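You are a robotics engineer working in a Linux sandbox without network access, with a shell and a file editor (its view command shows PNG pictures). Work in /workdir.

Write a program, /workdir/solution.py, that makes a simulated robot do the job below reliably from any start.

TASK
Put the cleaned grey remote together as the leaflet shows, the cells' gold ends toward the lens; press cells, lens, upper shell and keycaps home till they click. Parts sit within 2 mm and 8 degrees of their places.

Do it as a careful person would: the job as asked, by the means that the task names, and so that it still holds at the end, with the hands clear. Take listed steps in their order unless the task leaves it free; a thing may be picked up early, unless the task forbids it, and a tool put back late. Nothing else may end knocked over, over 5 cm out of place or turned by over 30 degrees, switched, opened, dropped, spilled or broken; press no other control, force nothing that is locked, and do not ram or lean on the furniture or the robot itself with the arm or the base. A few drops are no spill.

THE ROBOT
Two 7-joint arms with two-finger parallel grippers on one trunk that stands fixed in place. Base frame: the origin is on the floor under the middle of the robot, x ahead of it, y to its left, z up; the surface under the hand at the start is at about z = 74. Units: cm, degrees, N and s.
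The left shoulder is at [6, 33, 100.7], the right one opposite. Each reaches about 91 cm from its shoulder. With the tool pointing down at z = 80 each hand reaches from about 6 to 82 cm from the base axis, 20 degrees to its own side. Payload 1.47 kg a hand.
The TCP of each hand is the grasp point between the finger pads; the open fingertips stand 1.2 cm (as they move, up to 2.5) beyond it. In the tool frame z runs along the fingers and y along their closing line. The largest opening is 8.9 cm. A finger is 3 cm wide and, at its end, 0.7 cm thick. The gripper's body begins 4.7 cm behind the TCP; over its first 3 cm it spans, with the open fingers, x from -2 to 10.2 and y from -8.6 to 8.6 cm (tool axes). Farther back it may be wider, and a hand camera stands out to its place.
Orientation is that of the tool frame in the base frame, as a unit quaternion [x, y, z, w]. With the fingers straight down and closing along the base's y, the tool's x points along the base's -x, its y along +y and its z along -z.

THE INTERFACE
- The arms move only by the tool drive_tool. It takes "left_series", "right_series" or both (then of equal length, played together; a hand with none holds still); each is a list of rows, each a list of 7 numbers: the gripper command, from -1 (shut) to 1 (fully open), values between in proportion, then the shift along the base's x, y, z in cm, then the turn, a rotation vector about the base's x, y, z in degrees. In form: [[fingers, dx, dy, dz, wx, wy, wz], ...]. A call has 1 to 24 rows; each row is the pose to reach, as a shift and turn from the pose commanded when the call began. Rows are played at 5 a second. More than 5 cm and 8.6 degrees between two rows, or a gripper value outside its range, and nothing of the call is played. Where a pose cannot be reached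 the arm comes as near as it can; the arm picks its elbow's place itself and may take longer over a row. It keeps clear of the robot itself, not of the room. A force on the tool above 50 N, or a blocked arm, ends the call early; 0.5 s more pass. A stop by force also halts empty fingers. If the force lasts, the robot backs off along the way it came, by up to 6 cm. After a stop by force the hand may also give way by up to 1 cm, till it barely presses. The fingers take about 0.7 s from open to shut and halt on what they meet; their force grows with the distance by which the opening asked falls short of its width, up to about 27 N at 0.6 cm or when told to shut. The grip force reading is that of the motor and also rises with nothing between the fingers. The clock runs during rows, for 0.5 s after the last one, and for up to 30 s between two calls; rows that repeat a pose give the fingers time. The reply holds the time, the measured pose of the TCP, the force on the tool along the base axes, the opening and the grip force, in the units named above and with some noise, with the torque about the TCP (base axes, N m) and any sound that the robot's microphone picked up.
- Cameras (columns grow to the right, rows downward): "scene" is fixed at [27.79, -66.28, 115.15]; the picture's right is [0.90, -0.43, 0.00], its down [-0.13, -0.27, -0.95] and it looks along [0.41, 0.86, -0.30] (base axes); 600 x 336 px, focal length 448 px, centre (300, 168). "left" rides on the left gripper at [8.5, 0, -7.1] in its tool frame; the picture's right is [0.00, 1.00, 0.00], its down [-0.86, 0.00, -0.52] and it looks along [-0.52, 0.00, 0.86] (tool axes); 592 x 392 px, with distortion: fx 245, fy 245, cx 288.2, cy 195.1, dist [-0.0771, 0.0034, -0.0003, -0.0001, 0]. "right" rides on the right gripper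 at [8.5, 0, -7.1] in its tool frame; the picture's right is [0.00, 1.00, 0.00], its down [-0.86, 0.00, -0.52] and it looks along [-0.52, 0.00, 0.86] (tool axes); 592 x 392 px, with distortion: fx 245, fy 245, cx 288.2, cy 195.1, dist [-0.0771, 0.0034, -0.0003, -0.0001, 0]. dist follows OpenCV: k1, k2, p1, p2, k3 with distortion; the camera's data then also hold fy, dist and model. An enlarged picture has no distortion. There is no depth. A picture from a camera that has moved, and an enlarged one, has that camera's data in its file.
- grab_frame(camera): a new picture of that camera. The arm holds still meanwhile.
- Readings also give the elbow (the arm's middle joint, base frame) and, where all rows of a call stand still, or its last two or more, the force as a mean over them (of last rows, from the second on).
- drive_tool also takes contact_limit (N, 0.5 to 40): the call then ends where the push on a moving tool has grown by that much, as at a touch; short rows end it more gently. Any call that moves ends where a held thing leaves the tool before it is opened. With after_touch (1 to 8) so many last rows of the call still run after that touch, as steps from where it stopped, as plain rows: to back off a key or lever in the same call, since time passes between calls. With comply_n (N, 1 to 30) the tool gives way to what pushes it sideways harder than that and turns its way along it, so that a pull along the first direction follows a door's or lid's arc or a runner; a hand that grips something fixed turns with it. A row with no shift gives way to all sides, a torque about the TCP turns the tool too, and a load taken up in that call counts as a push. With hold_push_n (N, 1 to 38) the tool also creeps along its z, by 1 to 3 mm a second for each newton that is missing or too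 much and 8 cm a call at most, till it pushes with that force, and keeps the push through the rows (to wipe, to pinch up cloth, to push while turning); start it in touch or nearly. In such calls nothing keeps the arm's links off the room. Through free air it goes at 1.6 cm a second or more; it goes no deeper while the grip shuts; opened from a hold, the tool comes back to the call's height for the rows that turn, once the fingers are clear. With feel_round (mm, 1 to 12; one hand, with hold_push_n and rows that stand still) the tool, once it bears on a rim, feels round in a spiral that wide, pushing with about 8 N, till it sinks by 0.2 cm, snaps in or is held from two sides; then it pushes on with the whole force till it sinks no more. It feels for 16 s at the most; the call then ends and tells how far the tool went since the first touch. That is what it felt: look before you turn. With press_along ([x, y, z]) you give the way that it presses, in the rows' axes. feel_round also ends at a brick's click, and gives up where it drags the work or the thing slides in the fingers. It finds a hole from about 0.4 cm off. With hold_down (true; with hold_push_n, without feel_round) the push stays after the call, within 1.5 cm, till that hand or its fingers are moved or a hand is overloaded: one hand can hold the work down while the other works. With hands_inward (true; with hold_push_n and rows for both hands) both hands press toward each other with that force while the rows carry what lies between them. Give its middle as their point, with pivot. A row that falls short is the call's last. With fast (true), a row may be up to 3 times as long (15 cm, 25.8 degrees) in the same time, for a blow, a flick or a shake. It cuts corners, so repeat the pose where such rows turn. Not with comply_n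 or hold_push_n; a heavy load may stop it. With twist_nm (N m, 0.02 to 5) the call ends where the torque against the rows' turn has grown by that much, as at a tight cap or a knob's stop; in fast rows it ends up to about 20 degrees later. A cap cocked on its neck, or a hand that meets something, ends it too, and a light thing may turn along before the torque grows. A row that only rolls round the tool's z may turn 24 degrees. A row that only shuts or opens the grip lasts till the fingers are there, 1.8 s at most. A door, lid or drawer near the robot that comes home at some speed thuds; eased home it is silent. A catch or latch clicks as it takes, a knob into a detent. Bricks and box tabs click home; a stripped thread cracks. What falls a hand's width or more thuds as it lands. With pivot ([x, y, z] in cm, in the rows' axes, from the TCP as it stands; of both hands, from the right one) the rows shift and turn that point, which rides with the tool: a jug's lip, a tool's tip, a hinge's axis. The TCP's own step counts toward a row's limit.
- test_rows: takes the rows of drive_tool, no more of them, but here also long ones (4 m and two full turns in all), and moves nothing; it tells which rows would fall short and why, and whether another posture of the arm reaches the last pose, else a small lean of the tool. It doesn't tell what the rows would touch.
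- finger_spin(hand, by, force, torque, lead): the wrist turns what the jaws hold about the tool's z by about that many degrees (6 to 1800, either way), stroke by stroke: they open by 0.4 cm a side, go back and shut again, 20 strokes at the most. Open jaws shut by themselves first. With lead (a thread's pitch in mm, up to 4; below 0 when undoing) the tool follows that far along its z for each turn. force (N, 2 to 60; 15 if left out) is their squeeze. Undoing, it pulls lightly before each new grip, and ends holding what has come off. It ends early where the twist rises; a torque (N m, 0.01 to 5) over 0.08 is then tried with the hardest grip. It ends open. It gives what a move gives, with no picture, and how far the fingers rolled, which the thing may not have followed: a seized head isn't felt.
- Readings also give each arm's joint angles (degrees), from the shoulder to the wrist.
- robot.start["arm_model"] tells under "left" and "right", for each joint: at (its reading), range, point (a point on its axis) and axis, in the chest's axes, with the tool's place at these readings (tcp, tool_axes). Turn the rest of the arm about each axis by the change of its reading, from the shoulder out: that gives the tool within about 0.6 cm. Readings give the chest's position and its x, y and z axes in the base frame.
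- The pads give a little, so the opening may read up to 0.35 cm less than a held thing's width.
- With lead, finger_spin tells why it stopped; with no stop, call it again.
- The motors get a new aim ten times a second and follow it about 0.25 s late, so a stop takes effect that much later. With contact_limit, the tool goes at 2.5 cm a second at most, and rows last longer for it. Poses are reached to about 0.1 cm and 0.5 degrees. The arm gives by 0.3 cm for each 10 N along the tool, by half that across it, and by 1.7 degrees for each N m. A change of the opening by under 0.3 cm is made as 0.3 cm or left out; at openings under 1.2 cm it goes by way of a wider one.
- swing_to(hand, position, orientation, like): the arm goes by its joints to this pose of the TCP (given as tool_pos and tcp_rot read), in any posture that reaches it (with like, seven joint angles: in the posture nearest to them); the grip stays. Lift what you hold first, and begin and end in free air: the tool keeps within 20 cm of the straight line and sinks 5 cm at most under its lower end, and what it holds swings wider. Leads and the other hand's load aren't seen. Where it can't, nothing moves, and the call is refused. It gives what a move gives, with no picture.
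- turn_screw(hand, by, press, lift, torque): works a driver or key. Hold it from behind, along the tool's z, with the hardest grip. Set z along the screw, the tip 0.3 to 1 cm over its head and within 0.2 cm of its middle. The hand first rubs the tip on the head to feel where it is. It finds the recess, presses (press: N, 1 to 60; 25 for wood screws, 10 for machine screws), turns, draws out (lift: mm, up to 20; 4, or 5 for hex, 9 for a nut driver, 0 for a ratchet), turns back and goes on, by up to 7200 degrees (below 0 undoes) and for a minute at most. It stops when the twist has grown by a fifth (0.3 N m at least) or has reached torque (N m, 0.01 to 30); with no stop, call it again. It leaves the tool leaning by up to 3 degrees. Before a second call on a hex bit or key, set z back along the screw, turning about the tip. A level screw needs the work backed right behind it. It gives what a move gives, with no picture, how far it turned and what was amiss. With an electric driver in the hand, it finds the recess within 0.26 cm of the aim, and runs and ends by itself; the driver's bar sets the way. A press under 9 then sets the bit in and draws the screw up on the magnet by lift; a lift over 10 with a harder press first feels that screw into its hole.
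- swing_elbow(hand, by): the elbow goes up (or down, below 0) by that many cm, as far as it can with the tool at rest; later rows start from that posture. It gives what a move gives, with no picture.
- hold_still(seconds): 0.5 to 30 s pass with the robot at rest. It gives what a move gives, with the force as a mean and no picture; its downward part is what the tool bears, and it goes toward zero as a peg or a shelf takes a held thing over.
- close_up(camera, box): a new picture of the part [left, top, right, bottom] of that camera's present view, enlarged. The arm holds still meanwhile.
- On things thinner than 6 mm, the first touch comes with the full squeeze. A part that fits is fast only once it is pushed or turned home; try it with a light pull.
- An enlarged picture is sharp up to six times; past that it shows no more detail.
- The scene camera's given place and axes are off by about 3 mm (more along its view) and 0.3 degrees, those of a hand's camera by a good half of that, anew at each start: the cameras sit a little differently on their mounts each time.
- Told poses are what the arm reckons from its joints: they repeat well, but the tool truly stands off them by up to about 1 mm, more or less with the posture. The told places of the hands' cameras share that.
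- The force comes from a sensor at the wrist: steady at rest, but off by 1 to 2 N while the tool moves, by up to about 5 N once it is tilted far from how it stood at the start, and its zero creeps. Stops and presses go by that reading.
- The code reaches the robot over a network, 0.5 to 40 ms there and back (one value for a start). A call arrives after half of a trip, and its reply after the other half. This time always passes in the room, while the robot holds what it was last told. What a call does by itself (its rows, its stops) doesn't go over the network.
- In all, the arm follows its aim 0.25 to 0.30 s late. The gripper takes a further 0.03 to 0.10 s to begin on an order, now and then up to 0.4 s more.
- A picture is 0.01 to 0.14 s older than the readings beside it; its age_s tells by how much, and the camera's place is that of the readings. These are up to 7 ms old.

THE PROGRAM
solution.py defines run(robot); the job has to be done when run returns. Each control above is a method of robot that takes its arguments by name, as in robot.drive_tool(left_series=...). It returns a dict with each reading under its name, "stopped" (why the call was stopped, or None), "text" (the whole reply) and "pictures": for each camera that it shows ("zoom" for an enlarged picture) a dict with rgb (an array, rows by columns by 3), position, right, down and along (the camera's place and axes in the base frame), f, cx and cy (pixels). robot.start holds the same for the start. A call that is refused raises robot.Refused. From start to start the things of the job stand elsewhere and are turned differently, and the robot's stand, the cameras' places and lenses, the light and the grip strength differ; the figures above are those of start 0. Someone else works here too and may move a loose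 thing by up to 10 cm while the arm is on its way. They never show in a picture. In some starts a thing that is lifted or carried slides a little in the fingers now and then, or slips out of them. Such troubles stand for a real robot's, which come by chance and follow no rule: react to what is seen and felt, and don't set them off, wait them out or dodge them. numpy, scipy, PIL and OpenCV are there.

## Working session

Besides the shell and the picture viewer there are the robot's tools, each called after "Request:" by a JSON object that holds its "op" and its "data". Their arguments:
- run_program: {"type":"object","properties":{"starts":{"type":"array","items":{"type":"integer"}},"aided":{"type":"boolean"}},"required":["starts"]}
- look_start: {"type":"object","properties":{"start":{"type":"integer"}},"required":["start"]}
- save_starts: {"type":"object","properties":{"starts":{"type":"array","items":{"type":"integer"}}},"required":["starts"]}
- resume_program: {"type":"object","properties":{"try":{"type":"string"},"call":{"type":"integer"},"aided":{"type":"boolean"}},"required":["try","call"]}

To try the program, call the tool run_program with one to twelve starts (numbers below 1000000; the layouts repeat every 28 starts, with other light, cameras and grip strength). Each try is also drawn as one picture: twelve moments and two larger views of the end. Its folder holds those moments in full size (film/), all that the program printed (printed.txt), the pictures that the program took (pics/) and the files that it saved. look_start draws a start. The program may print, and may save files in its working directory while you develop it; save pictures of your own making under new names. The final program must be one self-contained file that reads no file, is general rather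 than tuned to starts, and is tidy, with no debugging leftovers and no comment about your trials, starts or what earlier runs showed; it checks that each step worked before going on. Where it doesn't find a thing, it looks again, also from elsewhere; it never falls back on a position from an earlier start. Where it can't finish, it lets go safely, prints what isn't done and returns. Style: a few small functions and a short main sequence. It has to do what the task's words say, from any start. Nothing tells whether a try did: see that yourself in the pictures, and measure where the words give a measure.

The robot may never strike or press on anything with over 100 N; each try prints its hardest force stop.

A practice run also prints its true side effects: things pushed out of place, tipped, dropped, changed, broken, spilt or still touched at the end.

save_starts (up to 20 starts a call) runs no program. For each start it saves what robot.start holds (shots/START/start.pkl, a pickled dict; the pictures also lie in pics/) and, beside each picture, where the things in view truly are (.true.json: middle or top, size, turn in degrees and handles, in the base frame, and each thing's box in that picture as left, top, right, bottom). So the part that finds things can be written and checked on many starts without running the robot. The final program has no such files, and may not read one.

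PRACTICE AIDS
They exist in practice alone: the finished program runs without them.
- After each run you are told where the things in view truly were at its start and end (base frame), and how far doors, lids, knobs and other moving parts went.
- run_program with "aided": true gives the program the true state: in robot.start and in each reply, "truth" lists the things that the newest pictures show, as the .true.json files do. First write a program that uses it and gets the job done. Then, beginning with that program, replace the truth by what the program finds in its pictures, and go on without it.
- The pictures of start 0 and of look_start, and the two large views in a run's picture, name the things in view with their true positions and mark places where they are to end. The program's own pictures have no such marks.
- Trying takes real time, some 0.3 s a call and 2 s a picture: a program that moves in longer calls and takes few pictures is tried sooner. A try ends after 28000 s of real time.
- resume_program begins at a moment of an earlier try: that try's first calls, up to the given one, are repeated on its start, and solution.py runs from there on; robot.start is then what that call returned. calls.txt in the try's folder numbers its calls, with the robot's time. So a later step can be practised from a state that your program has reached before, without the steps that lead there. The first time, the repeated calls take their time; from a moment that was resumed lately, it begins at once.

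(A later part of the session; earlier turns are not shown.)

View /workdir/runs/030_start1009/film.png

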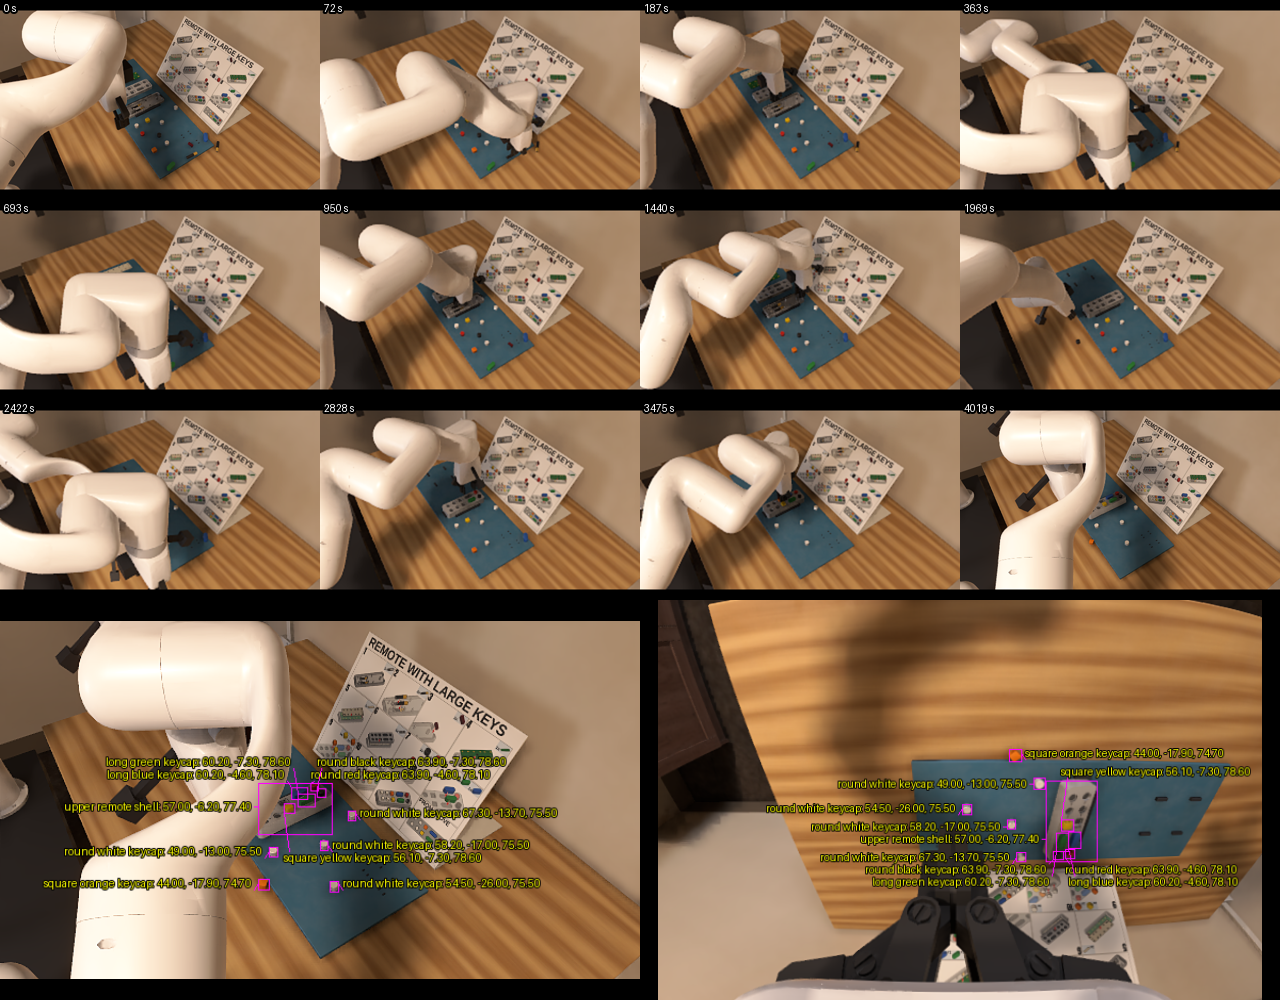

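View /workdir/runs/030_start1011/film.png

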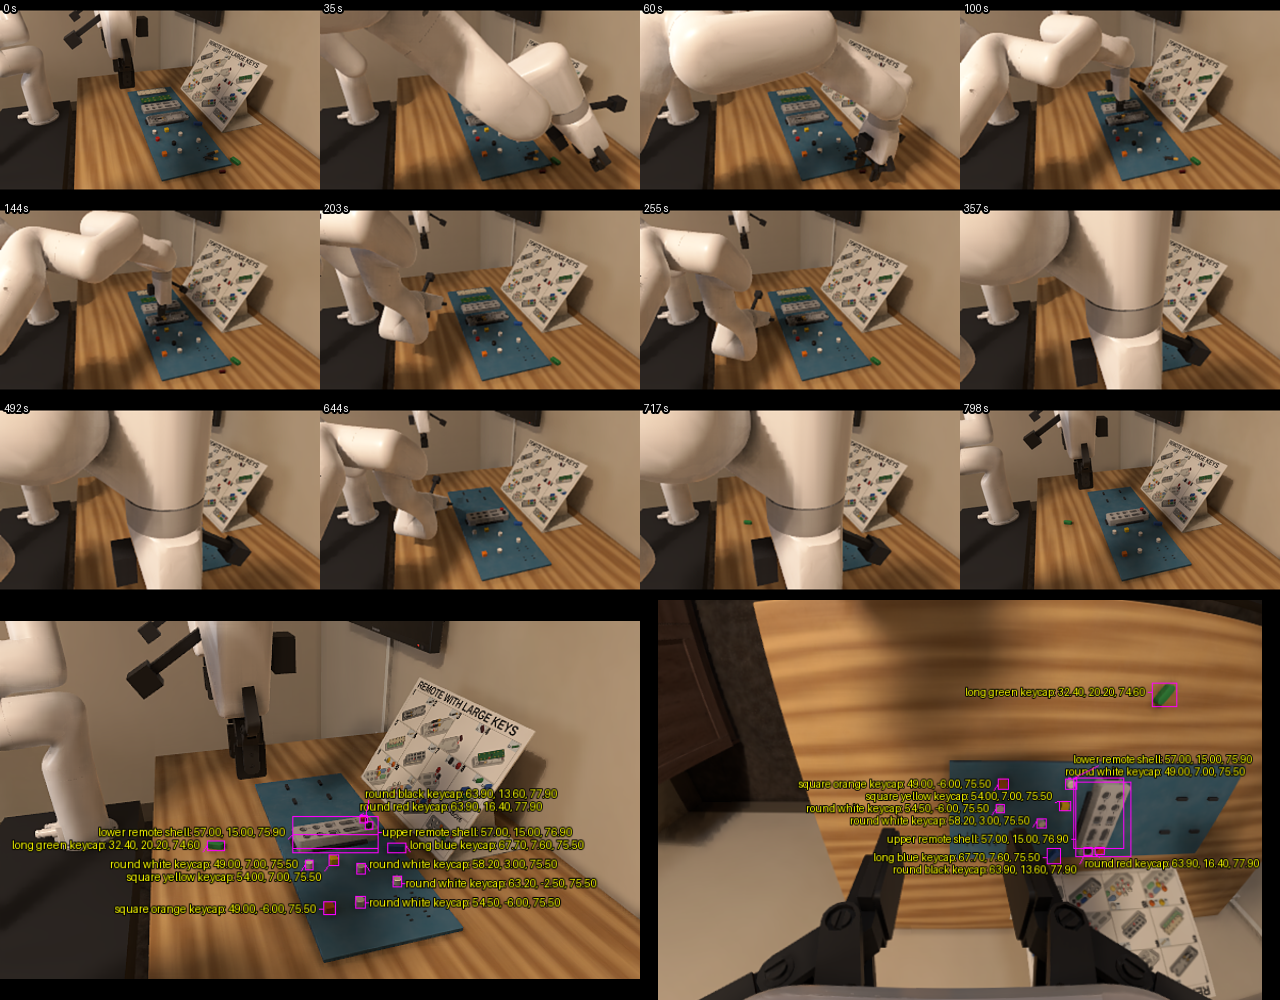

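```bash
cd /workdir && cat src/6_job.py
```

```text
# ---------------------------------------------------------------- the workplace

PARK = {'left': pose([36, 45, 102]) @ DOWN, 'right': pose([36, -45, 102]) @ DOWN}
UNLIKELY = 10       # doubt from which a thing is taken to be there only after a look at it


class Thing:
    """A loose thing: a patch of colour or a guess at first, a shape with its pose after a close look."""

    def __init__(self, colour, block, shape=None, frame=None):
        self.colour, self.block, self.shape, self.pose = colour, block, shape, frame
        self.known, self.doubt, self.origin = False, 0, None

    @property
    def place(self):
        return (self.block.min(0) + self.block.max(0)) / 2

    def distance(self, point):
        """How far a point lies beside it, seen from above."""
        return -cv2.pointPolygonTest(cv2.convexHull(self.block[:, :2].astype(np.float32)), point[:2].tolist(), True)

    def put_at(self, shape, frame):
        self.shape, self.pose, self.block = shape, frame, put(frame, shape.points)
        self.known, self.doubt = True, min(0, self.doubt)

    def forget(self, frame):
        """Marks it for a new look, at or below a pose."""
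        points = put(frame, self.shape.points)
        self.block = prism(points, np.clip(points[:, 2].max() - MAT, 0.2, 2.7))
        self.pose, self.known, self.doubt = frame, False, -1


def prism(outline, top):
    """The body between an outline on the work mat and a height above it."""
    flat = cv2.convexHull(outline[:, :2].astype(np.float32))[:, 0]
    return np.vstack([np.insert(flat, 2, z, 1) for z in (MAT, MAT + top)])


class Workplace:
    """Both arms, and what their cameras have found on the table."""

    def __init__(self, robot):
        self.arms = {side: Arm(robot, side) for side in SHOULDER}
        self.arm = self.arms['left']
        self.mat = self.remote = None
        self.fixed, self.things, self.seated = [], [], []
        self.origins = {}               # where each big part was first found

    @property
    def clicked(self):
        """Whether a click was heard since the last call of `listen`."""
        return any(arm.clicked for arm in self.arms.values())

    def listen(self):
        for arm in self.arms.values():
            arm.clicked = False

    @property
    def upper(self):
        """The upper shell, once it is on."""
        return next((thing for thing in self.seated if thing.shape is UPPER), None)

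    @property
    def fitted(self):
        """The bodies of the parts that are home and show on the shell that is uppermost."""
        return [thing.block for thing in self.seated[self.seated.index(self.upper) + 1 if self.upper else 0:]]

    def relief(self, but=None):
        blocks = self.fixed + [t.block for t in self.things + self.seated if t is not but and t.doubt < UNLIKELY]
        return Relief(blocks + ([] if self.mat is None else [put(self.mat, WORK_MAT.points)]))

    def use(self, side):
        """Gives the work to one arm; the other one stands back."""
        for arm in self.arms.values():
            if arm.side != side and norm(arm.tool - PARK[arm.side]) > 1:
                travel(arm, PARK[arm.side], self.relief())
        self.arm = self.arms[side]
        return self.arm

    def scan(self, side):
        """Pictures of one half of the table. The fingers and the mat's colour also gauge the camera."""
        arm, views, mounts = self.use(side), [], []
        arm.grip(5)
        rows = [(50, 12), (59, 23), (69, 33)]
        for (x, tilt), y in zip(rows + rows[::-1], np.repeat([33, 11], 3) * np.sign(SHOULDER[side][1])):
            tools = pose([x, y, 106] + RANDOM.uniform(-2, 2, (12, 3))) @ spin(Y, -tilt) @ DOWN @ pose(-CAMERA)
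            travel(arm, tools[postures(side, tools)[1].argmin()], self.relief())
            views.append(arm.snap(put(arm.tool, [CAMERA + [-7, 0, 32.3]])[0], 12).without())
            if self.mat is None and x != 59:
                close = arm.snap(put(arm.tool, [[1, 0, 1]])[0], 2.6).from_hand()
                mounts.append(arm.camera - fit([close], finger_edges, np.eye(4), [0.3] * 3 + [0.01] * 3, (0.45,), 1e-4).pose[:3, 3])
        if mounts:
            arm.camera = np.median(mounts, 0)
            arm.gain = np.float32(TEAL / np.median(np.vstack([view.rgb[view.mask('teal')] for view in views]), 0))
            log('gauge', side, arm.camera - CAMERA, np.ptp(mounts, axis=0), 1 / arm.gain)  #D
        return views

    def survey(self):
        """Takes stock of the table anew."""
        views = [view for side in sorted(SHOULDER, key=lambda s: s != self.arm.side) for view in self.scan(side)]
        mat, big = regions(views)
        if len(mat) < 10000:
            return print('the work mat is not to be seen')
        first, self.things = self.mat is None, []
        if first:
            self.mat = rectangle(mat, (TABLE + MAT) / 2)
        for outline, area in big:
            log('region', outline.mean(0), {c: round(a) for c, a in area.items()})  #D
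            if outline[:, 0].mean() > self.mat[0, 3] + 14 and area['green'] < area['any'] / 2:
                self.fixed += [prism(outline, 0) + [0.56 * k, 0, k] for k in range(26)] * first     # the leaflet leans back
            else:
                self.list_big(outline, area)
        self.list_small(views)
        if self.upper:
            self.things.append(Thing('white', self.upper.block))
            self.things[-1].doubt = UNLIKELY
        log('spots', ' '.join(f'{t.colour}{t.place[:2].round(1)}{t.doubt:.1f}' for t in self.things if t.doubt < 10))  #D

    def list_big(self, outline, area):
        """Lists each big part whose colour shows in a region. Those at the remote or far off the mat are unlikely."""
        for part in STEPS[len(self.seated):]:
            if part.shape.big and area[part.colour] > 25:
                shape = LOWER if part.shape is UPPER and self.remote is None and area['any'] > 117 else part.shape
                thing = Thing(part.colour, prism(outline, 2.1), shape, rectangle(outline, MAT + 0.8 * (shape is not LOWER)))
                at_remote = self.remote is not None and thing.distance(self.remote[:3, 3]) < 0
                thing.doubt = abs(np.log(area[part.colour] / np.prod(shape.size[:2])))
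                thing.doubt += UNLIKELY * (at_remote or off_mat(self.mat, thing.place) > 4)
                self.things.append(thing)

    def list_small(self, views):
        """Lists the small patches of the parts' colours. Those on something else or in its shadow are unlikely."""
        ground = self.relief()
        for colour in sorted({part.colour for part in STEPS if not part.shape.big}):
            found = [patch for view in views for patch in patches(view, colour, MAT + 0.65) if 0.3 < patch[1] < 12]
            for outline, area in sorted(found, key=lambda patch: -patch[1]):
                thing = Thing(colour, prism(outline, 1.45))
                below = np.percentile(ground.at(outline), 90 if colour == 'black' else 50) - MAT
                thing.doubt = abs(np.log(area / 3)) + off_mat(self.mat, thing.place) / 5 + UNLIKELY * (below > 0.2)
                if below < 4 and thing.place[1] > -48 and all(
                        norm(other.place - thing.place) > 1.7 for other in self.things if other.colour == colour):
                    self.things.append(thing)

    def look(self, point, distance, slant, span, earlier):
        """A close-up of a point, by the arm that has the easier way to it."""
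        relief = self.relief()
        options = {side: viewpoint(arm, point, distance, slant, earlier, relief) for side, arm in self.arms.items()}
        side = min(options, key=lambda s: options[s][0] + 2 * (s != self.arm.side))
        if np.isinf(options[side][0]):
            raise Trouble('it lies out of reach')
        travel(self.use(side), options[side][1], relief)
        return self.arm.snap(point, span).without()

    def examine_big(self, thing):
        """Finds the pose of a shell, the circuit board or the key mat."""
        shape, near, views = thing.shape, thing.place, []
        for count in range(1, 5):
            views.append(self.look(near, 27, 22, 9.5, views))
            if count > 1:
                best, rival = locate_big(shape, thing.colour, views, thing.pose)
                near = best.pose[:3, 3]
                log('big', shape.size, best.pose[:3, 3], f'q {best.share:.2f} ev {best.evidence:.0f} {rival.evidence:.0f}')  #D
                if best.share > 0.62 and best.evidence > rival.evidence + 10:
                    break
        keep(views, shape, best)  #D
        if best.share > 0.5:
            thing.put_at(shape, at_rest(views, shape, best.pose))
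            thing.origin = self.origins.setdefault(shape, thing.pose)
            compare(thing)  #D

    def examine_small(self, thing):
        """Looks at a patch from several sides, until it is plain what lies there and which way up."""
        shapes = list(dict.fromkeys(p.shape for p in STEPS if p.colour == thing.colour and not p.shape.big))
        twins = [t.block for t in self.things + self.seated if t.known and t.colour == thing.colour and not t.shape.big]
        near, views = thing.place, []
        blends = thing.colour == 'white' and self.upper and self.upper.distance(near) < 0
        if blends:
            thing.pose = self.search_shell()
            near = thing.pose[:3, 3]
        for count in range(1, 6):
            views.append(self.look(near, 16, 42, 1.1 + 0.7 * shapes[0].size.max(), views).without(twins))
            if not any(area > 0.25 for _, area in patches(views[0], thing.colour, near[2])):
                log('absent', thing.colour, near)  #D
                return
            near = near if blends else middle(views, thing.colour, near)
            if count > 1:
                fits = [(f, shape) for shape in shapes for f in locate(shape, thing.colour, views, near, thing.pose)]
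                best, shape = max(fits, key=lambda pair: pair[0].evidence)
                rivals = [f.evidence for f, s in fits if s is not shape or angle(f.pose[:3, 2], best.pose[:3, 2]) > 30]
                log('small', thing.colour, shape.size, f'n {count} tilt {angle(best.pose[:3, 2], Z):.0f} q {best.share:.2f} ev {best.evidence:.0f} {max(rivals, default=0):.0f}')  #D
                if best.evidence > max(rivals, default=0) + 20 and best.share > 0.62 or count > 2 and best.share < 0.5:
                    break
        keep(views, shape, best)  #D
        if best.share > 0.55 and all(norm(t.place - best.pose[:3, 3]) > 0.7 for t in self.things + self.seated if t.known):
            frame = at_rest(views, shape, best.pose)
            thing.put_at(shape, frame @ spin(Z, np.degrees(np.arctan2(frame[2, 1], frame[2, 0])) * shape.round))
            thing.origin = frame
            compare(thing)  #D
            self.note_surroundings(thing, views)

    def search_shell(self):
        """Looks over the upper shell for a white keycap, whose colour does not show on it."""
        views = []
        for _ in range(3):
            views.append(self.look(self.upper.place, 22, 28, 8.5, views).without(self.fitted))
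        return locate_on_shell(ROUND, views, self.upper.pose)

    def note_surroundings(self, thing, views):
        """Drops the patches that a part explains; notes the chocks and the mat's edge near it."""
        own = Relief([put(thing.pose, thing.shape.points * (1 + 0.7 / thing.shape.size))])
        self.things = [t for t in self.things if t.shape or own.at(t.place) == TABLE]
        views = [view.without([thing.block]) for view in views]
        self.mat = fit(views, WORK_MAT.edges, self.remote @ pose([0, 0, (TABLE - MAT) / 2]) @ spin(Z, 90),
                       [0.2, 0.2, 0.01, 0.01, 0.01, 0.3], (0.35,)).pose
        for view in views:
            for outline, area in patches(view, 'black', MAT + 0.17):
                speck = outline.mean(0)
                if 0.04 < area < 0.5 and (abs(put(inv(self.mat), [speck])[0, :2]) < WORK_MAT.size[:2] / 2 - 1).all() \
                        and norm(speck - self.remote[:3, 3]) > 10:
                    self.fixed.append(disc(0.5, MAT + 0.33, speck[:2]))

    def examine(self, thing):
        """Gets to know a thing, or strikes it off the list."""
        if thing in self.things and not thing.known:
            try:
                (self.examine_big if thing.shape and thing.shape.big else self.examine_small)(thing)
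            except Trouble as trouble:
                print(f'something {thing.colour}: {trouble}')
            if not thing.known:
                self.things.remove(thing)

    def find(self, shape, colour):
        """A loose thing of this kind, with its pose and those of its close neighbours known."""
        for search in range(4):
            if search:
                self.survey()
            for thing in sorted(self.things, key=lambda t: t.doubt):
                if thing.colour == colour and (thing.shape is shape or not (thing.shape or shape.big)) \
                        and (thing.doubt < UNLIKELY or search):
                    self.examine(thing)
                if thing.known and (thing.shape, thing.colour) == (shape, colour):
                    for other in sorted(self.things, key=lambda t: t.colour != 'gold'):
                        room = min(shape.size.max() / 2, 3) + 1.6 + CELL.size[2] * 0.7 * (other.colour == 'gold')
                        if other.doubt < UNLIKELY and shape is not LOWER and other.distance(thing.place) < room:
                            self.examine(other)
                    return thing
        raise Lost('a part is nowhere to be seen')

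    def find_remote(self):
        shell = self.find(LOWER, 'grey')
        self.things = [thing for thing in self.things if thing.distance(shell.place) > 0]
        self.remote = shell.pose
        self.fixed += [put(self.remote, block) for block in LOWER.blocks]


# ---------------------------------------------------------------- the job

ENTRY = 1.5         # height over its goal from which a hand goes down slowly
NUDGES = (0, 0), (0.09, 0), (-0.09, 0), (0, 0.1), (0, -0.1), (0.17, 0), (-0.17, 0)      # to feel for a seat


def descend(arm, goal, beyond, force, way=-Z):
    """Goes gently to a pose and `beyond` it, unless it touches something; tells how far short it ends."""
    arm.line(pose(-ENTRY * way) @ goal, step=0.5, contact_limit=6)
    if not arm.stopped:
        arm.settle(pose(-ENTRY * way) @ goal)
        arm.line(pose(beyond * way) @ goal, step=0.1, contact_limit=force)
    log('descend', (arm.tool - goal)[:3, 3], arm.force, arm.stopped)  #D
    return (goal - arm.tool)[:3, 3] @ way


def pick(place, move):
    """Takes a part, after a last look at it from above."""
    arm, thing, shape = place.use(move.side), move.thing, move.thing.shape
    across = move.pick[:3, 1]
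    way = unit(across * across[2] - Z)
    arm.grip(move.width + 2 * move.slack)
    travel(arm, pose(-HOVER * way) @ move.pick, place.relief())
    view = arm.snap(thing.place, 1.2 + 0.4 * shape.size.max()).without()
    seen = fit([view], shape.edges, thing.pose, FLAT, (0.3, 0.1))
    log('relook', between(thing.pose, seen.pose)[:3], f'q {seen.share:.2f}')  #D
    keep([view], shape, seen)  #D
    if seen.share < 0.5 or norm(between(thing.pose, seen.pose)) > 0.4:
        raise Trouble('it no longer lies where it was')
    goal = seen.pose @ inv(thing.pose) @ move.pick
    grounded = shape.thin and place.relief(thing).gap(move.pick[None], finger_points(move.width, move.slack))[0] < 0.15
    if descend(arm, goal, 0.2 * grounded, 3, way) > 0.2:
        raise Trouble('the fingers met something on their way down')
    arm.grip(0)
    log('closed', arm.opening, arm.force)  #D
    if not -0.4 < arm.opening - move.width < 0.25:
        arm.grip(max(move.width, arm.opening) + 2 * move.slack)
        raise Trouble('the fingers missed it')
    arm.load = move._replace(grip=move.grip @ pose((inv(goal) @ arm.tool)[:3, 3] * [1, 0, 1]))
    thing.doubt = UNLIKELY
    if shape.thin and abs(thing.block[:, 2].min() - MAT - SUPPORT) < 0.1:
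        place.fixed += [prism(put(thing.pose, block), SUPPORT) for block in SUPPORTS]
    arm.shift(-HOVER * way, step=1)
    place.listen()


def in_hand(arm):
    """Pose of the held part in the tool frame, as the hand's camera sees it."""
    shape, guess = arm.load.thing.shape, inv(arm.load.grip)
    view = arm.snap(put(arm.tool, [guess[:3, 3] + 2 * X * shape.big])[0], 0.9 + 0.33 * shape.size.max()).without().from_hand()
    firm = fit([view], shape.edges, guess, [0.1, 0.02, 0.05, 0.3, 1, 0.3], (0.2, 0.1), 0.05)
    slid = fit([view], shape.edges, guess, [0.3, 0.02, 0.3, 0.3, 8, 0.3], (0.6, 0.3, 0.12), 0.05)
    seen = slid if slid.share > firm.share + 0.06 else firm
    log('in hand', between(guess, firm.pose)[:3], f'q {firm.share:.2f}', between(guess, slid.pose)[:3], f'pitch {np.degrees(between(guess, slid.pose)[4]):.1f} q {slid.share:.2f}')  #D
    if seen is slid: log('SLID')  #D
    keep([view], shape, seen)  #D
    if seen.share < 0.5:
        raise Trouble('it has shifted in the fingers')
    arm.load = arm.load._replace(grip=inv(seen.pose))
    return seen.pose


def sight_remote(place, part, move):
    """The remote's pose as the camera sees it from where the hand will bring the part."""
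    arm = place.use(move.side)
    arm.grip(move.width + 2 * move.slack)
    travel(arm, pose(HOVER * Z) @ move.place, place.relief())
    shape, guess = (UPPER, place.upper.pose) if place.upper else (LOWER, place.remote)
    view = arm.snap((place.remote @ part.seat)[:3, 3], 7 if part.shape.big else 4).without(place.fitted + [move.thing.block])
    seen = fit([view], shape.edges, guess, [0.15, 0.15, 0.003, 0.02, 0.02, 0.4], (0.3, 0.1))
    log('remote', between(guess, seen.pose)[:3], np.degrees(between(guess, seen.pose)[3:]), f'q {seen.share:.2f} d {seen.shifts[0, 2]:.2f}')  #D
    keep([view], shape, seen)  #D
    if seen.share < 0.42:
        raise Trouble('its seat is not to be made out')
    return seen.pose @ inv(guess) @ place.remote


def carry_crosswise(arm, goal, relief):
    """Takes a plate across the row of parts, so that it would fall onto them and not into a gap between."""
    ways = pose([arm.tool[:3, 3], goal[:3, 3]], (spin(Z, [90, -90]) @ goal)[:, None, :3, :3])
    strains = [postures(arm.side, way)[1].max() + norm(way[0] - arm.tool) for way in ways]
    if np.isfinite(min(strains)) and norm((goal - arm.tool)[:2, 3]) > 3:
        for tool in ways[np.argmin(strains)]:
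            travel(arm, tool, relief)


def let_go(arm):
    width = arm.load.width
    arm.unload()
    arm.grip(width + 0.55)
    arm.shift(HOVER * Z, step=1)


def insert(place, part, remote):
    """Sets the held part into its seat in the remote as sighted."""
    arm, relief = place.arm, place.relief()
    if part.shape.thin:
        carry_crosswise(arm, pose(HOVER * Z) @ arm.load.place, relief)
    travel(arm, pose(HOVER * Z) @ arm.load.place, relief)
    for along, aside in NUDGES:
        tools = pose(part.proud * Z) @ place.remote @ part.seat @ part.shape.turns @ inv(in_hand(arm))
        goal = min(tools, key=lambda tool: norm((tool - arm.tool)[:3, :3]))
        rest = max(0, -relief.gap(goal[None], finger_points(arm.load.width, 0))[0])
        goal = pose(along * unit(goal[:3, 0] * [1, 1, 0]) + aside * goal[:3, 1]) @ remote @ inv(place.remote) @ goal
        if np.isinf(postures(arm.side, goal[None])[1][0]):
            break
        short = descend(arm, goal, 0.3, 2.5)
        log('short', round(short, 2), 'rest', round(rest, 2))  #D
        if short < min(rest, part.drop + 0.1) + 0.2:
            return let_go(arm)
        arm.shift(HOVER * Z, step=1)
    raise Trouble('it does not go into its seat')


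def poise(place, point, relief):
    """Brings the shut fingers of either hand over a point; tells the tool pose that would touch it."""
    options = []
    for side, arm in place.arms.items():
        costs, tools = pressing(side, point, place.remote[:3, :3], relief)
        costs += norm(tools[:, :3, :3] - arm.tool[:3, :3], axis=(1, 2)) / 2 + 2 * (arm is not place.arm)
        options.append((costs.min(), side, tools[costs.argmin()]))
    cost, side, goal = min(options)
    if np.isinf(cost):
        raise Trouble('it lies out of reach')
    place.use(side).grip(0)
    travel(place.arm, pose(2.2 * Z) @ goal, relief)
    return goal


def press(place, part, seat, relief):
    """Presses a part home until it clicks, and only lightly while it stands higher than it should."""
    goal = poise(place, np.r_[seat[:2, 3], put(seat, part.shape.points)[:, 2].max() + part.proud], relief)
    arm, rest = place.arm, place.arm.force
    descend(arm, goal, 0.4, 3)
    way, depth = -Z - 0.27 * unit((seat[:3, 3] - SHOULDER[arm.side]) * [1, 1, 0]), 0       # the arm gives outward
    while not place.clicked and depth < 3 and norm(arm.force - rest) < (40 if arm.tool[2, 3] < goal[2, 3] + 0.3 else 12):
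        arm.shift(0.25 * way)
        depth += 0.25
    log('pressed', place.clicked, (arm.tool - goal)[:3, 3], arm.force - rest, depth)  #D
    arm.shift(-depth * way + HOVER * Z, step=1)
    if not place.clicked:
        raise Trouble('it does not click home')


def drag(place, thing):
    """Slides a part that cannot be gripped along under the fingertips."""
    relief, top = place.relief(thing), thing.block[:, 2].max()
    stroke = dragging(thing, relief, place.mat)
    log('!!! DRAG', thing.colour, thing.place, stroke)  #D
    goal = poise(place, np.r_[thing.place[:2], top], relief)
    arm, rest = place.arm, place.arm.force
    descend(arm, goal, top - thing.place[2], 2)
    start, steps = arm.tool[:3, 3], int(norm(stroke) + 0.6)
    for _ in range(steps):
        arm.shift(stroke / steps, step=0.35, hold_push_n=3)
        log('drag', arm.tool[:3, 3] - start, arm.force - rest)  #D
        if norm((arm.force - rest)[:2]) > 4.5 or arm.tool[2, 3] < start[2] - 0.5:      # caught, or slid off
            break
    arm.shift(HOVER * Z, step=1)
    for other in place.things:
        if other.known and other is not thing and other.distance(thing.place) < 3:
            other.forget(other.pose)
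    thing.forget(pose(0.85 * (arm.tool[:3, 3] - start) * [1, 1, 0]) @ thing.pose)


def lay_down(place, part, goal=None):
    """Lays the held part on a free spot."""
    arm, move, relief = place.arm, place.arm.load, place.relief()
    cost, seat = 0, place.remote @ part.seat
    if goal is None:
        cost, _, goal = laying(arm.side, part, move.width, move.grip[None], np.zeros(1), relief, move.thing.origin, seat)
    if np.isfinite(cost):
        travel(arm, pose(HOVER * Z) @ goal, relief)
        descend(arm, goal, 0.4, 2)
    let_go(arm)


def in_seat(part, frame, seat):
    off = put(frame @ part.shape.turns, part.shape.points) - put(seat, part.shape.points)
    log('in seat?', min(off, key=norm).min(0), min(off, key=norm).max(0)) if norm((frame - seat)[:3, 3]) < 2 else 0  #D
    beside, above = (0.45, 0.3) if part.shape.big else (0.3, 0.25)
    return ((norm(off[..., :2], axis=2) < beside) & (off[..., 2] < part.proud + above)).all(1).any()


def advance(place, part, thing, mishaps):
    """Brings a part one move nearer to its seat, and tells whether it is known to be home."""
    seat = place.remote @ part.seat
    if not in_seat(part, thing.pose, seat):
        move = plan(part, thing, seat, place.relief(thing), place.arm.side, 0.4 * mishaps)
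        if move is None or RANDOM.random() < 0.1 * (mishaps - 2):
            drag(place, thing)
            return False
        log('PLAN', part.name, move.side, f'cost {move.cost:.1f} w {move.width} direct {move.direct}', inv(move.grip)[:3, 3], f'tilts {angle(move.pick[:3, 2], -Z):.0f} {angle(move.place[:3, 2], -Z):.0f}')  #D
        if not move.direct:
            pick(place, move)
            lay_down(place, part, move.place)
            return False
        remote = sight_remote(place, part, move)
        pick(place, move)
        insert(place, part, remote)
        seat = remote @ part.seat
        if not part.proud:
            return False
    if part.proud:
        press(place, part, seat, place.relief(thing))
    return True


def assemble(place, part):
    """Brings one part home, from wherever it lies or comes to lie."""
    mishaps, stuck = 0, False
    place.listen()
    for attempt in range(1, 19):
        thing = None
        try:
            if stuck:
                place.arm.shift(HOVER * Z, step=1)
            stuck = False
            if place.arm.load:
                lay_down(place, part)
            if attempt % 7 == 0:
                place.survey()
            thing = place.find(part.shape, part.colour)
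            if advance(place, part, thing, mishaps):
                thing.put_at(part.shape, place.remote @ part.seat)
                place.seated.append(place.things.pop(place.things.index(thing)))
                log('HOME', part.name)  #D
                return
        except Trouble as trouble:
            print(f'{part.name}: {trouble}')
            mishaps, stuck = mishaps + 1, True
            if thing and thing.known and not place.arm.load:
                thing.forget(thing.pose)
    raise Lost(f'the {part.name} cannot be fitted')


def withdraw(place):
    """Lays down what is still held, and takes both hands back to where they began."""
    try:
        if place.arm.load:
            lay_down(place, STEPS[len(place.seated)])
        final(place)  #D
        for arm in sorted(place.arms.values(), key=lambda arm: arm is not place.arm):
            travel(arm, arm.home, place.relief())
    except Trouble as trouble:
        print('on the way back:', trouble)


def run(robot):
    place = Workplace(robot)
    try:
        place.find_remote()
        for part in STEPS:
            assemble(place, part)
    except (Lost, Trouble) as trouble:
        print(f'{trouble}; not done:', ', '.join(part.name for part in STEPS[len(place.seated):]))
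    withdraw(place)
```

```bash
cd /workdir && ls runs/030_start1009 runs/030_start1009/film; ls runs/030_start1009/pics | wc -l; head -150 runs/030_start1009/calls.txt | cut -c1-170
```

```text
runs/030_start1009:
calls.txt
film
film.png
pics
printed.txt
solution.py

runs/030_start1009/film:
00_0s.png
01_72s.png
02_187s.png
03_363s.png
04_693s.png
05_950s.png
06_1440s.png
07_1969s.png
08_2422s.png
09_2828s.png
10_3475s.png
11_4019s.png
1108
1 3.1 s swing_to
2 4.1 s hold_still
3 5.4 s drive_tool
4 8.9 s swing_to
5 9.9 s hold_still
6 9.9 s close_up
7 9.9 s close_up
8 11.1 s swing_to
9 12.1 s hold_still
10 12.1 s close_up
11 13.5 s swing_to
12 14.5 s hold_still
13 14.5 s close_up
14 14.5 s close_up
15 16.8 s swing_to
16 17.8 s hold_still
17 17.8 s close_up
18 17.9 s close_up
19 19.1 s swing_to
20 20.1 s hold_still
21 20.1 s close_up
22 22.1 s swing_to
23 23.1 s hold_still
24 23.1 s close_up
25 23.2 s close_up
26 25.8 s swing_to
27 26.8 s hold_still
28 28.1 s drive_tool
29 29.3 s swing_to
30 30.3 s hold_still
31 30.3 s close_up
32 30.3 s close_up
33 31.5 s swing_to
34 32.5 s hold_still
35 32.5 s close_up
36 33.6 s swing_to
37 34.6 s hold_still
38 34.6 s close_up
39 34.7 s close_up
40 36.2 s swing_to
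41 37.2 s hold_still
42 37.2 s close_up
43 37.2 s close_up
44 38.4 s swing_to
45 39.4 s hold_still
46 39.4 s close_up
47 40.8 s swing_to
48 41.8 s hold_still
49 41.8 s close_up
50 41.8 s close_up
51 44.4 s swing_to
52 45.4 s hold_still
53 45.5 s close_up
54 47.2 s swing_to
55 48.2 s hold_still
56 48.2 s close_up
57 51.8 s swing_to
58 52.9 s hold_still
59 52.9 s close_up
60 54.9 s swing_to
61 55.9 s hold_still
62 55.9 s close_up
63 59.7 s swing_to
64 60.7 s hold_still
65 60.7 s close_up
66 62.0 s swing_to
67 63.1 s hold_still
68 63.1 s close_up
69 67.2 s drive_tool
70 69.0 s swing_to
71 70.0 s hold_still
72 70.0 s close_up
73 72.2 s swing_to
74 73.2 s hold_still
75 73.3 s close_up
76 74.8 s drive_tool
77 76.3 s drive_tool
78 77.0 s drive_tool
79 77.8 s drive_tool
80 78.5 s drive_tool
81 82.4 s drive_tool
82 83.8 s drive_tool
83 85.4 s swing_to
84 86.4 s hold_still
85 86.4 s close_up
86 88.0 s swing_to
87 89.0 s hold_still
88 89.0 s close_up
89 93.5 s swing_to
90 94.5 s hold_still
91 94.5 s close_up
92 96.7 s swing_to
93 97.8 s hold_still
94 97.8 s close_up
95 100.1 s drive_tool
96 100.9 s drive_tool
97 101.6 s drive_tool
98 102.3 s drive_tool
99 106.2 s drive_tool
100 107.5 s drive_tool
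101 108.8 s swing_to
102 109.9 s hold_still
103 109.9 s close_up
104 111.3 s swing_to
105 112.3 s hold_still
106 112.3 s close_up
107 117.5 s swing_to
108 118.5 s hold_still
109 118.5 s close_up
110 119.9 s drive_tool
111 121.7 s swing_to
112 122.7 s hold_still
113 122.7 s close_up
114 125.4 s swing_to
115 126.4 s hold_still
116 126.4 s close_up
117 130.5 s swing_to
118 131.5 s hold_still
119 131.5 s close_up
120 133.1 s swing_to
121 134.1 s hold_still
122 134.1 s close_up
123 135.5 s drive_tool
124 136.3 s drive_tool
125 137.0 s drive_tool
126 137.7 s drive_tool
127 141.6 s drive_tool
128 142.7 s drive_tool
129 144.1 s drive_tool
130 146.2 s swing_to
131 147.2 s hold_still
132 147.2 s close_up
133 149.7 s drive_tool
134 150.4 s drive_tool
135 154.0 s drive_tool
136 155.3 s drive_tool
137 155.3 s close_up
138 156.9 s drive_tool
139 157.7 s drive_tool
140 158.4 s drive_tool
141 159.1 s drive_tool
142 159.9 s drive_tool
143 163.3 s drive_tool
144 164.7 s drive_tool
145 164.7 s close_up
146 166.3 s drive_tool
147 167.0 s drive_tool
148 167.7 s drive_tool
149 170.5 s drive_tool
150 171.9 s drive_tool
```

```bash
cd /workdir && cat src/2_arm.py src/3_parts.py
```

```text
# ---------------------------------------------------------------- arms and hands

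SHOULDER = {'left': np.array([6, 33, 100.7]), 'right': np.array([6, -33, 100.7])}
MIRROR = {'left': np.array([-1, 1, -1, 1, -1, 1, -1]), 'right': np.ones(7)}
UPPER_ARM, FOREARM, WRIST = np.array([[5.25, 0, 29.3], [-7.75, 0, 34.25], [-7.6, 0, 24.68]])
JOINT_LOW = np.array([-175, -116, -175, 23, -175, -95, -175])
JOINT_HIGH = np.array([175, 118, 175, 181, 175, 178, 175])
DOWN = spin(X, 180)                     # fingers down, camera on the far side
CAMERA = np.array([8.5, 0, -7.1])       # in the tool frame, as is BODY
BODY = np.vstack([
    lattice([-2, 2], [-8.6, 0, 8.6], [-4.7]), lattice([-1.5, 1.5], [-6.5, 6.5], [-2]),
    lattice([-3.8, 3.8], [-5.3, 5.3], [-10, -15, -22]), lattice([-5.6], [-2.5, 2.5], [-8.3, -12.3]),
    lattice([7, 10.3], [-2.3, 2.3], [-5.5]), lattice([12.6], [-2.3, 2.3], [-8, -11])])
WIDE = 8.88


def tip(opening):
    """How far the fingertips stand beyond the TCP."""
    return np.sqrt(5.5 ** 2 - ((opening - 1.8) / 2) ** 2) - 3


def finger_blocks(opening):
    """Corners of the convex pieces of both fingers: pads, plates, ribs and links."""
    y, z = opening / 2, tip(opening)
    pad = lattice([-1.4, 1.4], [y, y + 0.2], [z - 3.7, z - 0.1])
    plate = lattice([-1.5, 1.5], [y + 0.2, y + 0.7], [z - 3.8, z])
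    rib = lattice([-0.75, 0.75], [y + 0.7, y + 1.4], [z - 3.8, z - 1])
    link = np.r_[lattice([-1.6, 1.6], [y, y + 2.3], [z - 3.4]), lattice([-2, 2], [0.7 * y, y + 5], [-4.7])]
    return [block * [1, s, 1] for block in (pad, plate, rib, link) for s in (1, -1)]


def finger_points(width, slack):
    """Points on the fingers' lower side as they shut on a width from `slack` farther out each."""
    y, z = width / 2, tip(width)
    edge = [(x, z) for x in np.linspace(0.09, 1.35, 8)] + [(1.46, z - 0.04)]
    edge += [(1.5, z - h) for h in (0.2, 0.5, 0.9, 1.3, 1.8, 2.5, 3.8)]
    points = [(x, y + t, h) for x, h in edge for t in np.linspace(0.12, 0.7 + slack, 4)]
    points += list(product((0, 0.38, 0.75), y + slack + np.array([0.9, 1.15, 1.38]), [z - 1]))
    points += list(product([1.6], [y + 0.3, y + 2.3], [z - 3.5]))
    return np.vstack([np.array(points) * [a, b, 1] for a in (1, -1) for b in (1, -1)])


def finger_edges(view, frame):
    """The outline of the pads and fingertips as the hand's camera sees it."""
    lines = [(-1.4, 0, -0.3), (-1.4, 0, -1.8)], [(-1.2, 0, -0.1), (1.2, 0, -0.1)], [(1.46, 0.27, -0.04), (1.46, 0.62, -0.04)]
    lines = (np.array(lines) + [0, view.opening / 2, tip(view.opening)])
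    start, end = np.r_[lines, lines * [1, -1, 1]].transpose(1, 0, 2)
    return np.linspace(start, end, 25).reshape(-1, 3), np.tile(unit(end - start), (25, 1))


def tool_at(side, joints):
    """Tool poses for rows of joint angles."""
    q = (joints * MIRROR[side]).T
    elbow = pose(SHOULDER[side]) @ spin(Z, q[0]) @ spin(Y, q[1]) @ spin(Z, q[2]) @ pose(UPPER_ARM)
    wrist = elbow @ spin(Y, q[3]) @ pose(FOREARM) @ spin(Z, q[4]) @ spin(Y, q[5])
    return wrist @ pose(WRIST) @ spin(Z, q[6] + 180)


def postures(side, tools):
    """The most natural joint angles for each tool pose, and their strain (inf: out of reach)."""
    def direction(v):
        return np.degrees(np.arctan2(v[..., 0], v[..., 2]))

    flange = tools[:, None] @ spin(Z, 180)
    t = np.einsum('nji,nj->ni', flange[:, 0, :3, :3], tools[:, :3, 3] - SHOULDER[side])[:, None]
    q5 = np.array([0, -20, 20, -45, 45.]) + np.zeros((len(tools), 1))
    arm = np.zeros(q5.shape + (3,))
    a, b = norm(UPPER_ARM), norm(FOREARM)
    for _ in range(5):
        y = -np.sin(np.radians(q5)) * arm[..., 0]
        square = t[..., 0] ** 2 + t[..., 1] ** 2 - y ** 2
        x = -np.sqrt(np.maximum(square, 0))
        span = np.stack([x, y, t[..., 2] + 0 * x], -1) - WRIST
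        bend = np.degrees(np.arccos(np.clip(((span ** 2).sum(-1) - a * a - b * b) / (2 * a * b), -1, 1)))
        q4 = direction(UPPER_ARM) - direction(FOREARM) + bend
        arm = spin(Y, -q4)[..., :3, :3] @ UPPER_ARM + FOREARM
    q7 = np.degrees(np.arctan2(y, x) - np.arctan2(t[..., 1], t[..., 0]))
    q6 = np.degrees(np.arctan2(np.cos(np.radians(q5)) * arm[..., 0], arm[..., 2])) - direction(span)
    r = flange @ spin(Z, -q7) @ spin(Y, -q6) @ spin(Z, -q5) @ spin(Y, -q4)
    lean = np.where(r[..., 2, 0] > 0, -1, 1)
    q1, q2, q3 = np.degrees([np.arctan2(lean * r[..., 1, 2], lean * r[..., 0, 2]),
                             lean * np.arccos(np.clip(r[..., 2, 2], -1, 1)),
                             np.arctan2(lean * r[..., 2, 1], -lean * r[..., 2, 0])])
    q = (np.stack([q1, q2, q3, q4, q5, q6, q7], -1) * MIRROR[side] + 180) % 360 - 180
    room = np.minimum(q - JOINT_LOW, JOINT_HIGH - q).min(-1)
    wrist = tools[:, None, 2, 3] - (flange @ spin(Z, -q7))[..., 2, :3] @ WRIST
    strain = (abs(q3) + abs(q5)) / 60 + abs(q[..., 6]) / 300 + np.maximum(0, 35 - room) / 12
    strain += np.maximum(0, 12 - abs(q[..., 5])) / 12
    strain[(room < 14) | (square < 1) | (abs(q3) > 70) | (wrist < TABLE + 7)] = np.inf
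    best = np.arange(len(q)), strain.argmin(1)
    return q[best], strain[best]


def heading(side, point):
    """Direction from a shoulder to a point, seen from above."""
    d = point - SHOULDER[side]
    return np.degrees(np.arctan2(d[..., 1], d[..., 0]))


class Arm:
    def __init__(self, robot, side):
        self.robot, self.side = robot, side
        self.camera = CAMERA            # until it is gauged
        self.gain = np.full(3, 1 / 220, np.float32)
        self.load = None                # the move whose part is in the fingers
        self.clicked = False
        self.read(robot.start)
        self.home = self.tool
        self.command = min(1.0, self.opening / WIDE * 2 - 1)

    def call(self, control, **arguments):
        try:
            self.read(getattr(self.robot, control)(**arguments))
        except self.robot.Refused as refusal:
            raise Refusal(refusal)

    def read(self, reply):
        side = self.side
        self.tool = pose(reply[side + '_tool_pos'], Rotation.from_quat(reply[side + '_tcp_rot']).as_matrix())
        self.joints = np.array(reply[side + '_joint angles'])
        self.force = np.array(reply[side + '_contact_force'])
        self.opening = reply[side + '_opening']
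        self.stopped = reply.get('stopped')
        self.clicked |= any(word in str(reply.get('heard')) for word in ('snap', 'click'))
        if self.load and self.opening < self.load.width - 0.45:
            self.unload()
            raise Trouble('it slipped out of the fingers')

    @property
    def held(self):
        return self.tool @ inv(self.load.grip)

    def unload(self):
        self.load.thing.forget(self.held)
        self.load = None

    def shift(self, by, turn=(0, 0, 0), step=3.0, rest=0, **options):
        """A straight move from the commanded pose."""
        n = int(np.clip(np.ceil(max(norm(by) / step, norm(turn) / 7)), 1, 24 - rest))
        rows = [[self.command, *(np.r_[by, turn] * min(k / n, 1)).tolist()] for k in range(1, n + rest + 1)]
        self.call('drive_tool', **{self.side + '_series': rows}, **options)

    def line(self, goal, **options):
        """A straight move that makes up the way from the measured pose to the goal."""
        step = between(self.tool, goal)
        self.shift(step[:3], np.degrees(step[3:]), **options)

    def settle(self, goal, within=0.05):
        """Goes to a pose in free air, and again while friction in the joints leaves the hand beside it."""
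        for _ in range(4):
            self.line(goal, step=1.5)
            if norm((self.tool - goal)[:2, 3]) < within:
                return

    def grip(self, opening):
        command = float(np.clip(opening / WIDE * 2 - 1, -1, 1))
        if command != self.command:
            self.command = command
            self.shift([0, 0, 0], rest=1)

    def swing(self, goal, joints):
        for _ in range(3):
            try:
                self.call('swing_to', hand=self.side, position=goal[:3, 3].tolist(), like=joints.tolist(),
                          orientation=Rotation.from_matrix(goal[:3, :3]).as_quat().tolist())
            except Refusal:
                log('REFUSED swing', self.joints, joints, goal[:3, 3], __import__('sys').exc_info()[1])  #D
                self.line(goal, contact_limit=10)
            self.call('hold_still', seconds=0.5)        # the arm creeps on for a moment
            if norm(self.tool[:3, 3] - goal[:3, 3]) < 0.5:
                return
        raise Trouble(f'the {self.side} arm is held up')

    def snap(self, point, span):
        """A close-up of a point that takes in `span` cm above and below it."""
        x, y, z = put(inv(self.tool), [point])[0] - self.camera
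        depth = -0.517 * x + 0.856 * z
        uv = np.array([y, -0.856 * x - 0.517 * z]) / depth
        lens = self.robot.start['pictures'][self.side]
        size = np.array(lens['rgb'].shape[1::-1])
        half = size / 2 * np.clip(2 * lens['f'] * span / depth * np.sqrt(1 + uv @ uv) / size[1], 1 / 6, 0.97)
        middle = [lens['cx'], lens['cy']] + lens['f'] * uv * (1 + lens.get('dist', [0])[0] * uv @ uv)
        middle = np.clip(middle, half + 0.1, size - half - 0.1)
        reply = self.robot.close_up(camera=self.side, box=[*(middle - half).tolist(), *(middle + half).tolist()])
        return View(reply['pictures']['zoom'], self, point)


# ---------------------------------------------------------------- the parts

class Shape:
    """A convex body about its middle, with x along it and z up.

    `foot` and `top` are its bevels, of which a fine one shows as a single line, and `turns` counts the ways
    round that it fits. `marks` are further outlines that show from above, `bands` those that run round it.
    """

    def __init__(self, size, radius=0, foot=0, top=0, turns=1, marks=(), bands=(), solid=True):
        self.size, self.radius, self.bevel = np.array(size, float), radius, foot
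        self.turns = spin(Z, np.arange(turns) * 360 / turns)
        self.round, self.big, self.thin = turns > 4, max(size) > 10, min(size) < 0.5
        length, width, height = size
        levels = [(foot, -height / 2), (0, foot - height / 2), (0, height / 2 - top), (top, height / 2)]
        self.points, drawn = (
            np.unique(np.vstack([ring(length - 2 * b, width - 2 * b, max(radius - b, 0), z) for b, z in some]).round(6), axis=0)
            for some in (levels, levels if top > 0.045 else levels[:2] + [(top / 2, (height - top) / 2)]))
        hull = ConvexHull(drawn)
        normal = hull.equations[:, :3]
        lines = [(*drawn[np.delete(hull.simplices[i], k)], normal[i], normal[j])
                 for (i, k), j in np.ndenumerate(hull.neighbors)
                 if solid and i < j and angle(normal[i], normal[j]) > 1]
        marks, bands = ([(a, b) for loop in loops for a, b in zip(loop, np.roll(loop, 1, 0)) if norm(a - b) > 1e-4]
                        for loops in (marks, bands))
        lines += [(a, b, Z, Z) for a, b in marks] + [(a, b, *[unit(np.cross(a - b, Z))] * 2) for a, b in bands]
        step, rows = 0.04 + length / 150, []
        for a, b, left, right in lines:
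            n = int(np.ceil(norm(b - a) / step))
            rows += [(a + (b - a) * (k + 0.5) / n, (b - a) / n / step, left, right) for k in range(n)]
        self.stations = np.array(rows)
        self.crease = abs(angle(self.stations[:, 2], self.stations[:, 3]) - 12) > 11.5

    def edges(self, view, frame):
        """Points on the lines that a view shows, and the lines' directions there."""
        point, along, left, right = self.stations.transpose(1, 0, 2)
        sight = put(inv(frame), [view.eye]) - point
        a, b = (sight * left).sum(1) > 0, (sight * right).sum(1) > 0
        shown = (a != b) | (a & self.crease)
        return point[shown], along[shown]


class Tray(Shape):
    """Lines on blocks that hide one another."""

    def __init__(self, size, blocks, marks):
        super().__init__(size, marks=marks, solid=False)
        self.blocks, self.relief = blocks, Relief(blocks, 0)

    def edges(self, view, frame):
        point, along = self.stations[:, 0], self.stations[:, 1]
        sight = put(inv(frame), [view.eye]) - point
        way = point[:, None] + (sight / sight[:, 2:])[:, None] * np.arange(0.15, 1.8, 0.15)[:, None]
        shown = (way[..., 2] > self.relief.at(way)).all(1)
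        return point[shown], along[shown]


def mirrored(*rows):
    """Level rectangles, given by length, width, height and middle, and their mirror images."""
    return [ring(length, width, 0, z, (x, side)) for length, width, z, x, y in rows for side in {y, -y}]


PINS = (6.6, 0), (-6.6, -1.2)
POCKETS = {6.9: (1.68, 1.68, 0.84), 3.2: (3.68, 1.59, 0.79), -0.9: (1.69, 1.69, 0.35),
           -3.7: (1.68, 1.68, 0.84), -6.5: (1.68, 1.68, 0.84)}
CONTACTS = [*product((6.9, 4.2, 2.2, -0.9, -3.7), (1.4, -1.4)), (-6.5, 1.4), (-5.8, -1.4)]

CELL = Shape((1.044, 1.044, 4.35), 0.522, 0.055, 0.05, turns=24, bands=[disc(1.044, 0.745)])
GOLD_END = 1.46 * Z
LENS = Shape((2, 0.8, 0.895), 0.1, 0.072, 0.03, turns=2)
ROUND = Shape((1.6, 1.6, 1.3), 0.8, 0.1, 0.082, turns=24)
SQUARE = Shape((1.6, 1.6, 1.32), 0.3, 0.11, 0.044, turns=4)
LONG = Shape((3.6, 1.5, 1.31), 0.75, 0.105, 0.044, turns=2)
BOARD = Shape((15, 4.4, 0.2), 0.3, marks=[disc(0.54, 0.1, c) for c in PINS] + [disc(0.87, 0.1, c) for c in CONTACTS])
KEY_MAT = Shape((15, 4.4, 0.3), 0.3, marks=[disc(0.54, 0.15, c) for c in PINS] + [disc(0.78, 0.15, c) for c in CONTACTS])
UPPER = Shape((17.6, 5.8, 1.5), 0.9, marks=[ring(*POCKETS[x], 0.75, (x, y)) for x in POCKETS for y in (1.4, -1.4)])
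SUPPORTS = mirrored(*((0.8, 2.5, 0, x, 0) for x in (4.38, -4.38)))
WORK_MAT = Shape((62, 24, MAT - TABLE))

# The lower shell in its jig. Its frame has the origin on the work mat and x toward the lens.
SIDES = 1, -1
JIG = mirrored((11.9, 0.83, 0.78, 0, 3.35), (0.73, 3.2, 0.35, 9.2, 0), (0.73, 3.2, 0.72, -9.2, 0))
FLOOR = [ring(17.6, 5.8, 0.9, 0.3)]
WALLS = mirrored((17.4, 0.5, 1.2, 0, 2.65), (0.5, 1.8, 1.2, 8.55, 1.95), (0.5, 5.6, 1.2, -8.55, 0))
RIBS = mirrored((15.1, 0.165, 1.5, 0, 2.53), (0.22, 0.75, 1.5, 8.47, 1.5), (0.2, 3.83, 1.5, -8.47, 0))
CLIPS = mirrored(*((0.59, 0.23, 0.81, x, y) for x in (-1.42, -4.62) for y in (0.405, 1.795)),
                 *((0.175, 0.785, 1.17, x, 1.1) for x in (-0.65, -5.365)))
POSTS = [disc(0.49, 1.51, c) for c in ((2, 1.7), (2, -1.7), (-6.6, 1.4))] + [disc(0.9, 1.5, c) for c in PINS]
LABELS = mirrored(*((length, width, 0.3, x, 1.1) for length, width, x in (
    (1.46, 1.04, -1.55), (2.91, 1.04, -3.735), (0.635, 0.15, -1.54), (0.15, 0.635, -1.54), (0.15, 0.645, -4.655))))
RIM = np.vstack([ring(17.6, 5.8, 0.9, 1.2), [(8.8, -1.035, 1.2), (8.3, -1.035, 1.2)],
                 ring(16.6, 4.8, 0.45, 1.2)[::-1], [(8.3, 1.035, 1.2), (8.8, 1.035, 1.2)]])
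LOWER = Tray((17.6, 5.8, 2.4), JIG + FLOOR + WALLS + RIBS + CLIPS + POSTS + [disc(0.5, 2.1, c) for c in PINS],
             JIG + RIBS + CLIPS + POSTS + LABELS + [RIM] + [block * [1, 1, 0] for block in JIG + FLOOR])

# The leaflet's steps. `seat` is in the lower shell's frame. A part that clicks stands `proud` of it
# until it is pressed, and where the fingers have no room it may be let go from `drop` higher.
Part = namedtuple('Part', 'name shape colour seat proud drop')
STEPS = [Part('cell', CELL, 'gold', pose([-3.04, 1.08 * s, 0.825]) @ spin(Y, 90), 0.45, 0.05) for s in SIDES]
STEPS += [Part('lens', LENS, 'red', pose([8.44, 0, 0.75]) @ spin(Z, 90), 0.1, 0.68),
          Part('circuit board', BOARD, 'green', pose([0, 0, 1.6]), 0, 0.25),
          Part('key mat', KEY_MAT, 'cream', pose([0, 0, 1.85]), 0, 0.1),
          Part('upper shell', UPPER, 'grey', pose([0, 0, 1.95]), 0.1, 0)]
STEPS += [Part(colour + ' keycap', shape, colour, pose([x, y, 2.95]), 0.1, 0) for colour, shape, x, y in (
    ('black', ROUND, 6.9, -1.4), ('red', ROUND, 6.9, 1.4), ('green', LONG, 3.2, -1.4), ('blue', LONG, 3.2, 1.4),
    ('yellow', SQUARE, -0.9, -1.4), ('orange', SQUARE, -0.9, 1.4), ('white', ROUND, -3.7, 1.4),
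    ('white', ROUND, -3.7, -1.4), ('white', ROUND, -6.5, 1.4), ('white', ROUND, -6.5, -1.4))]
```

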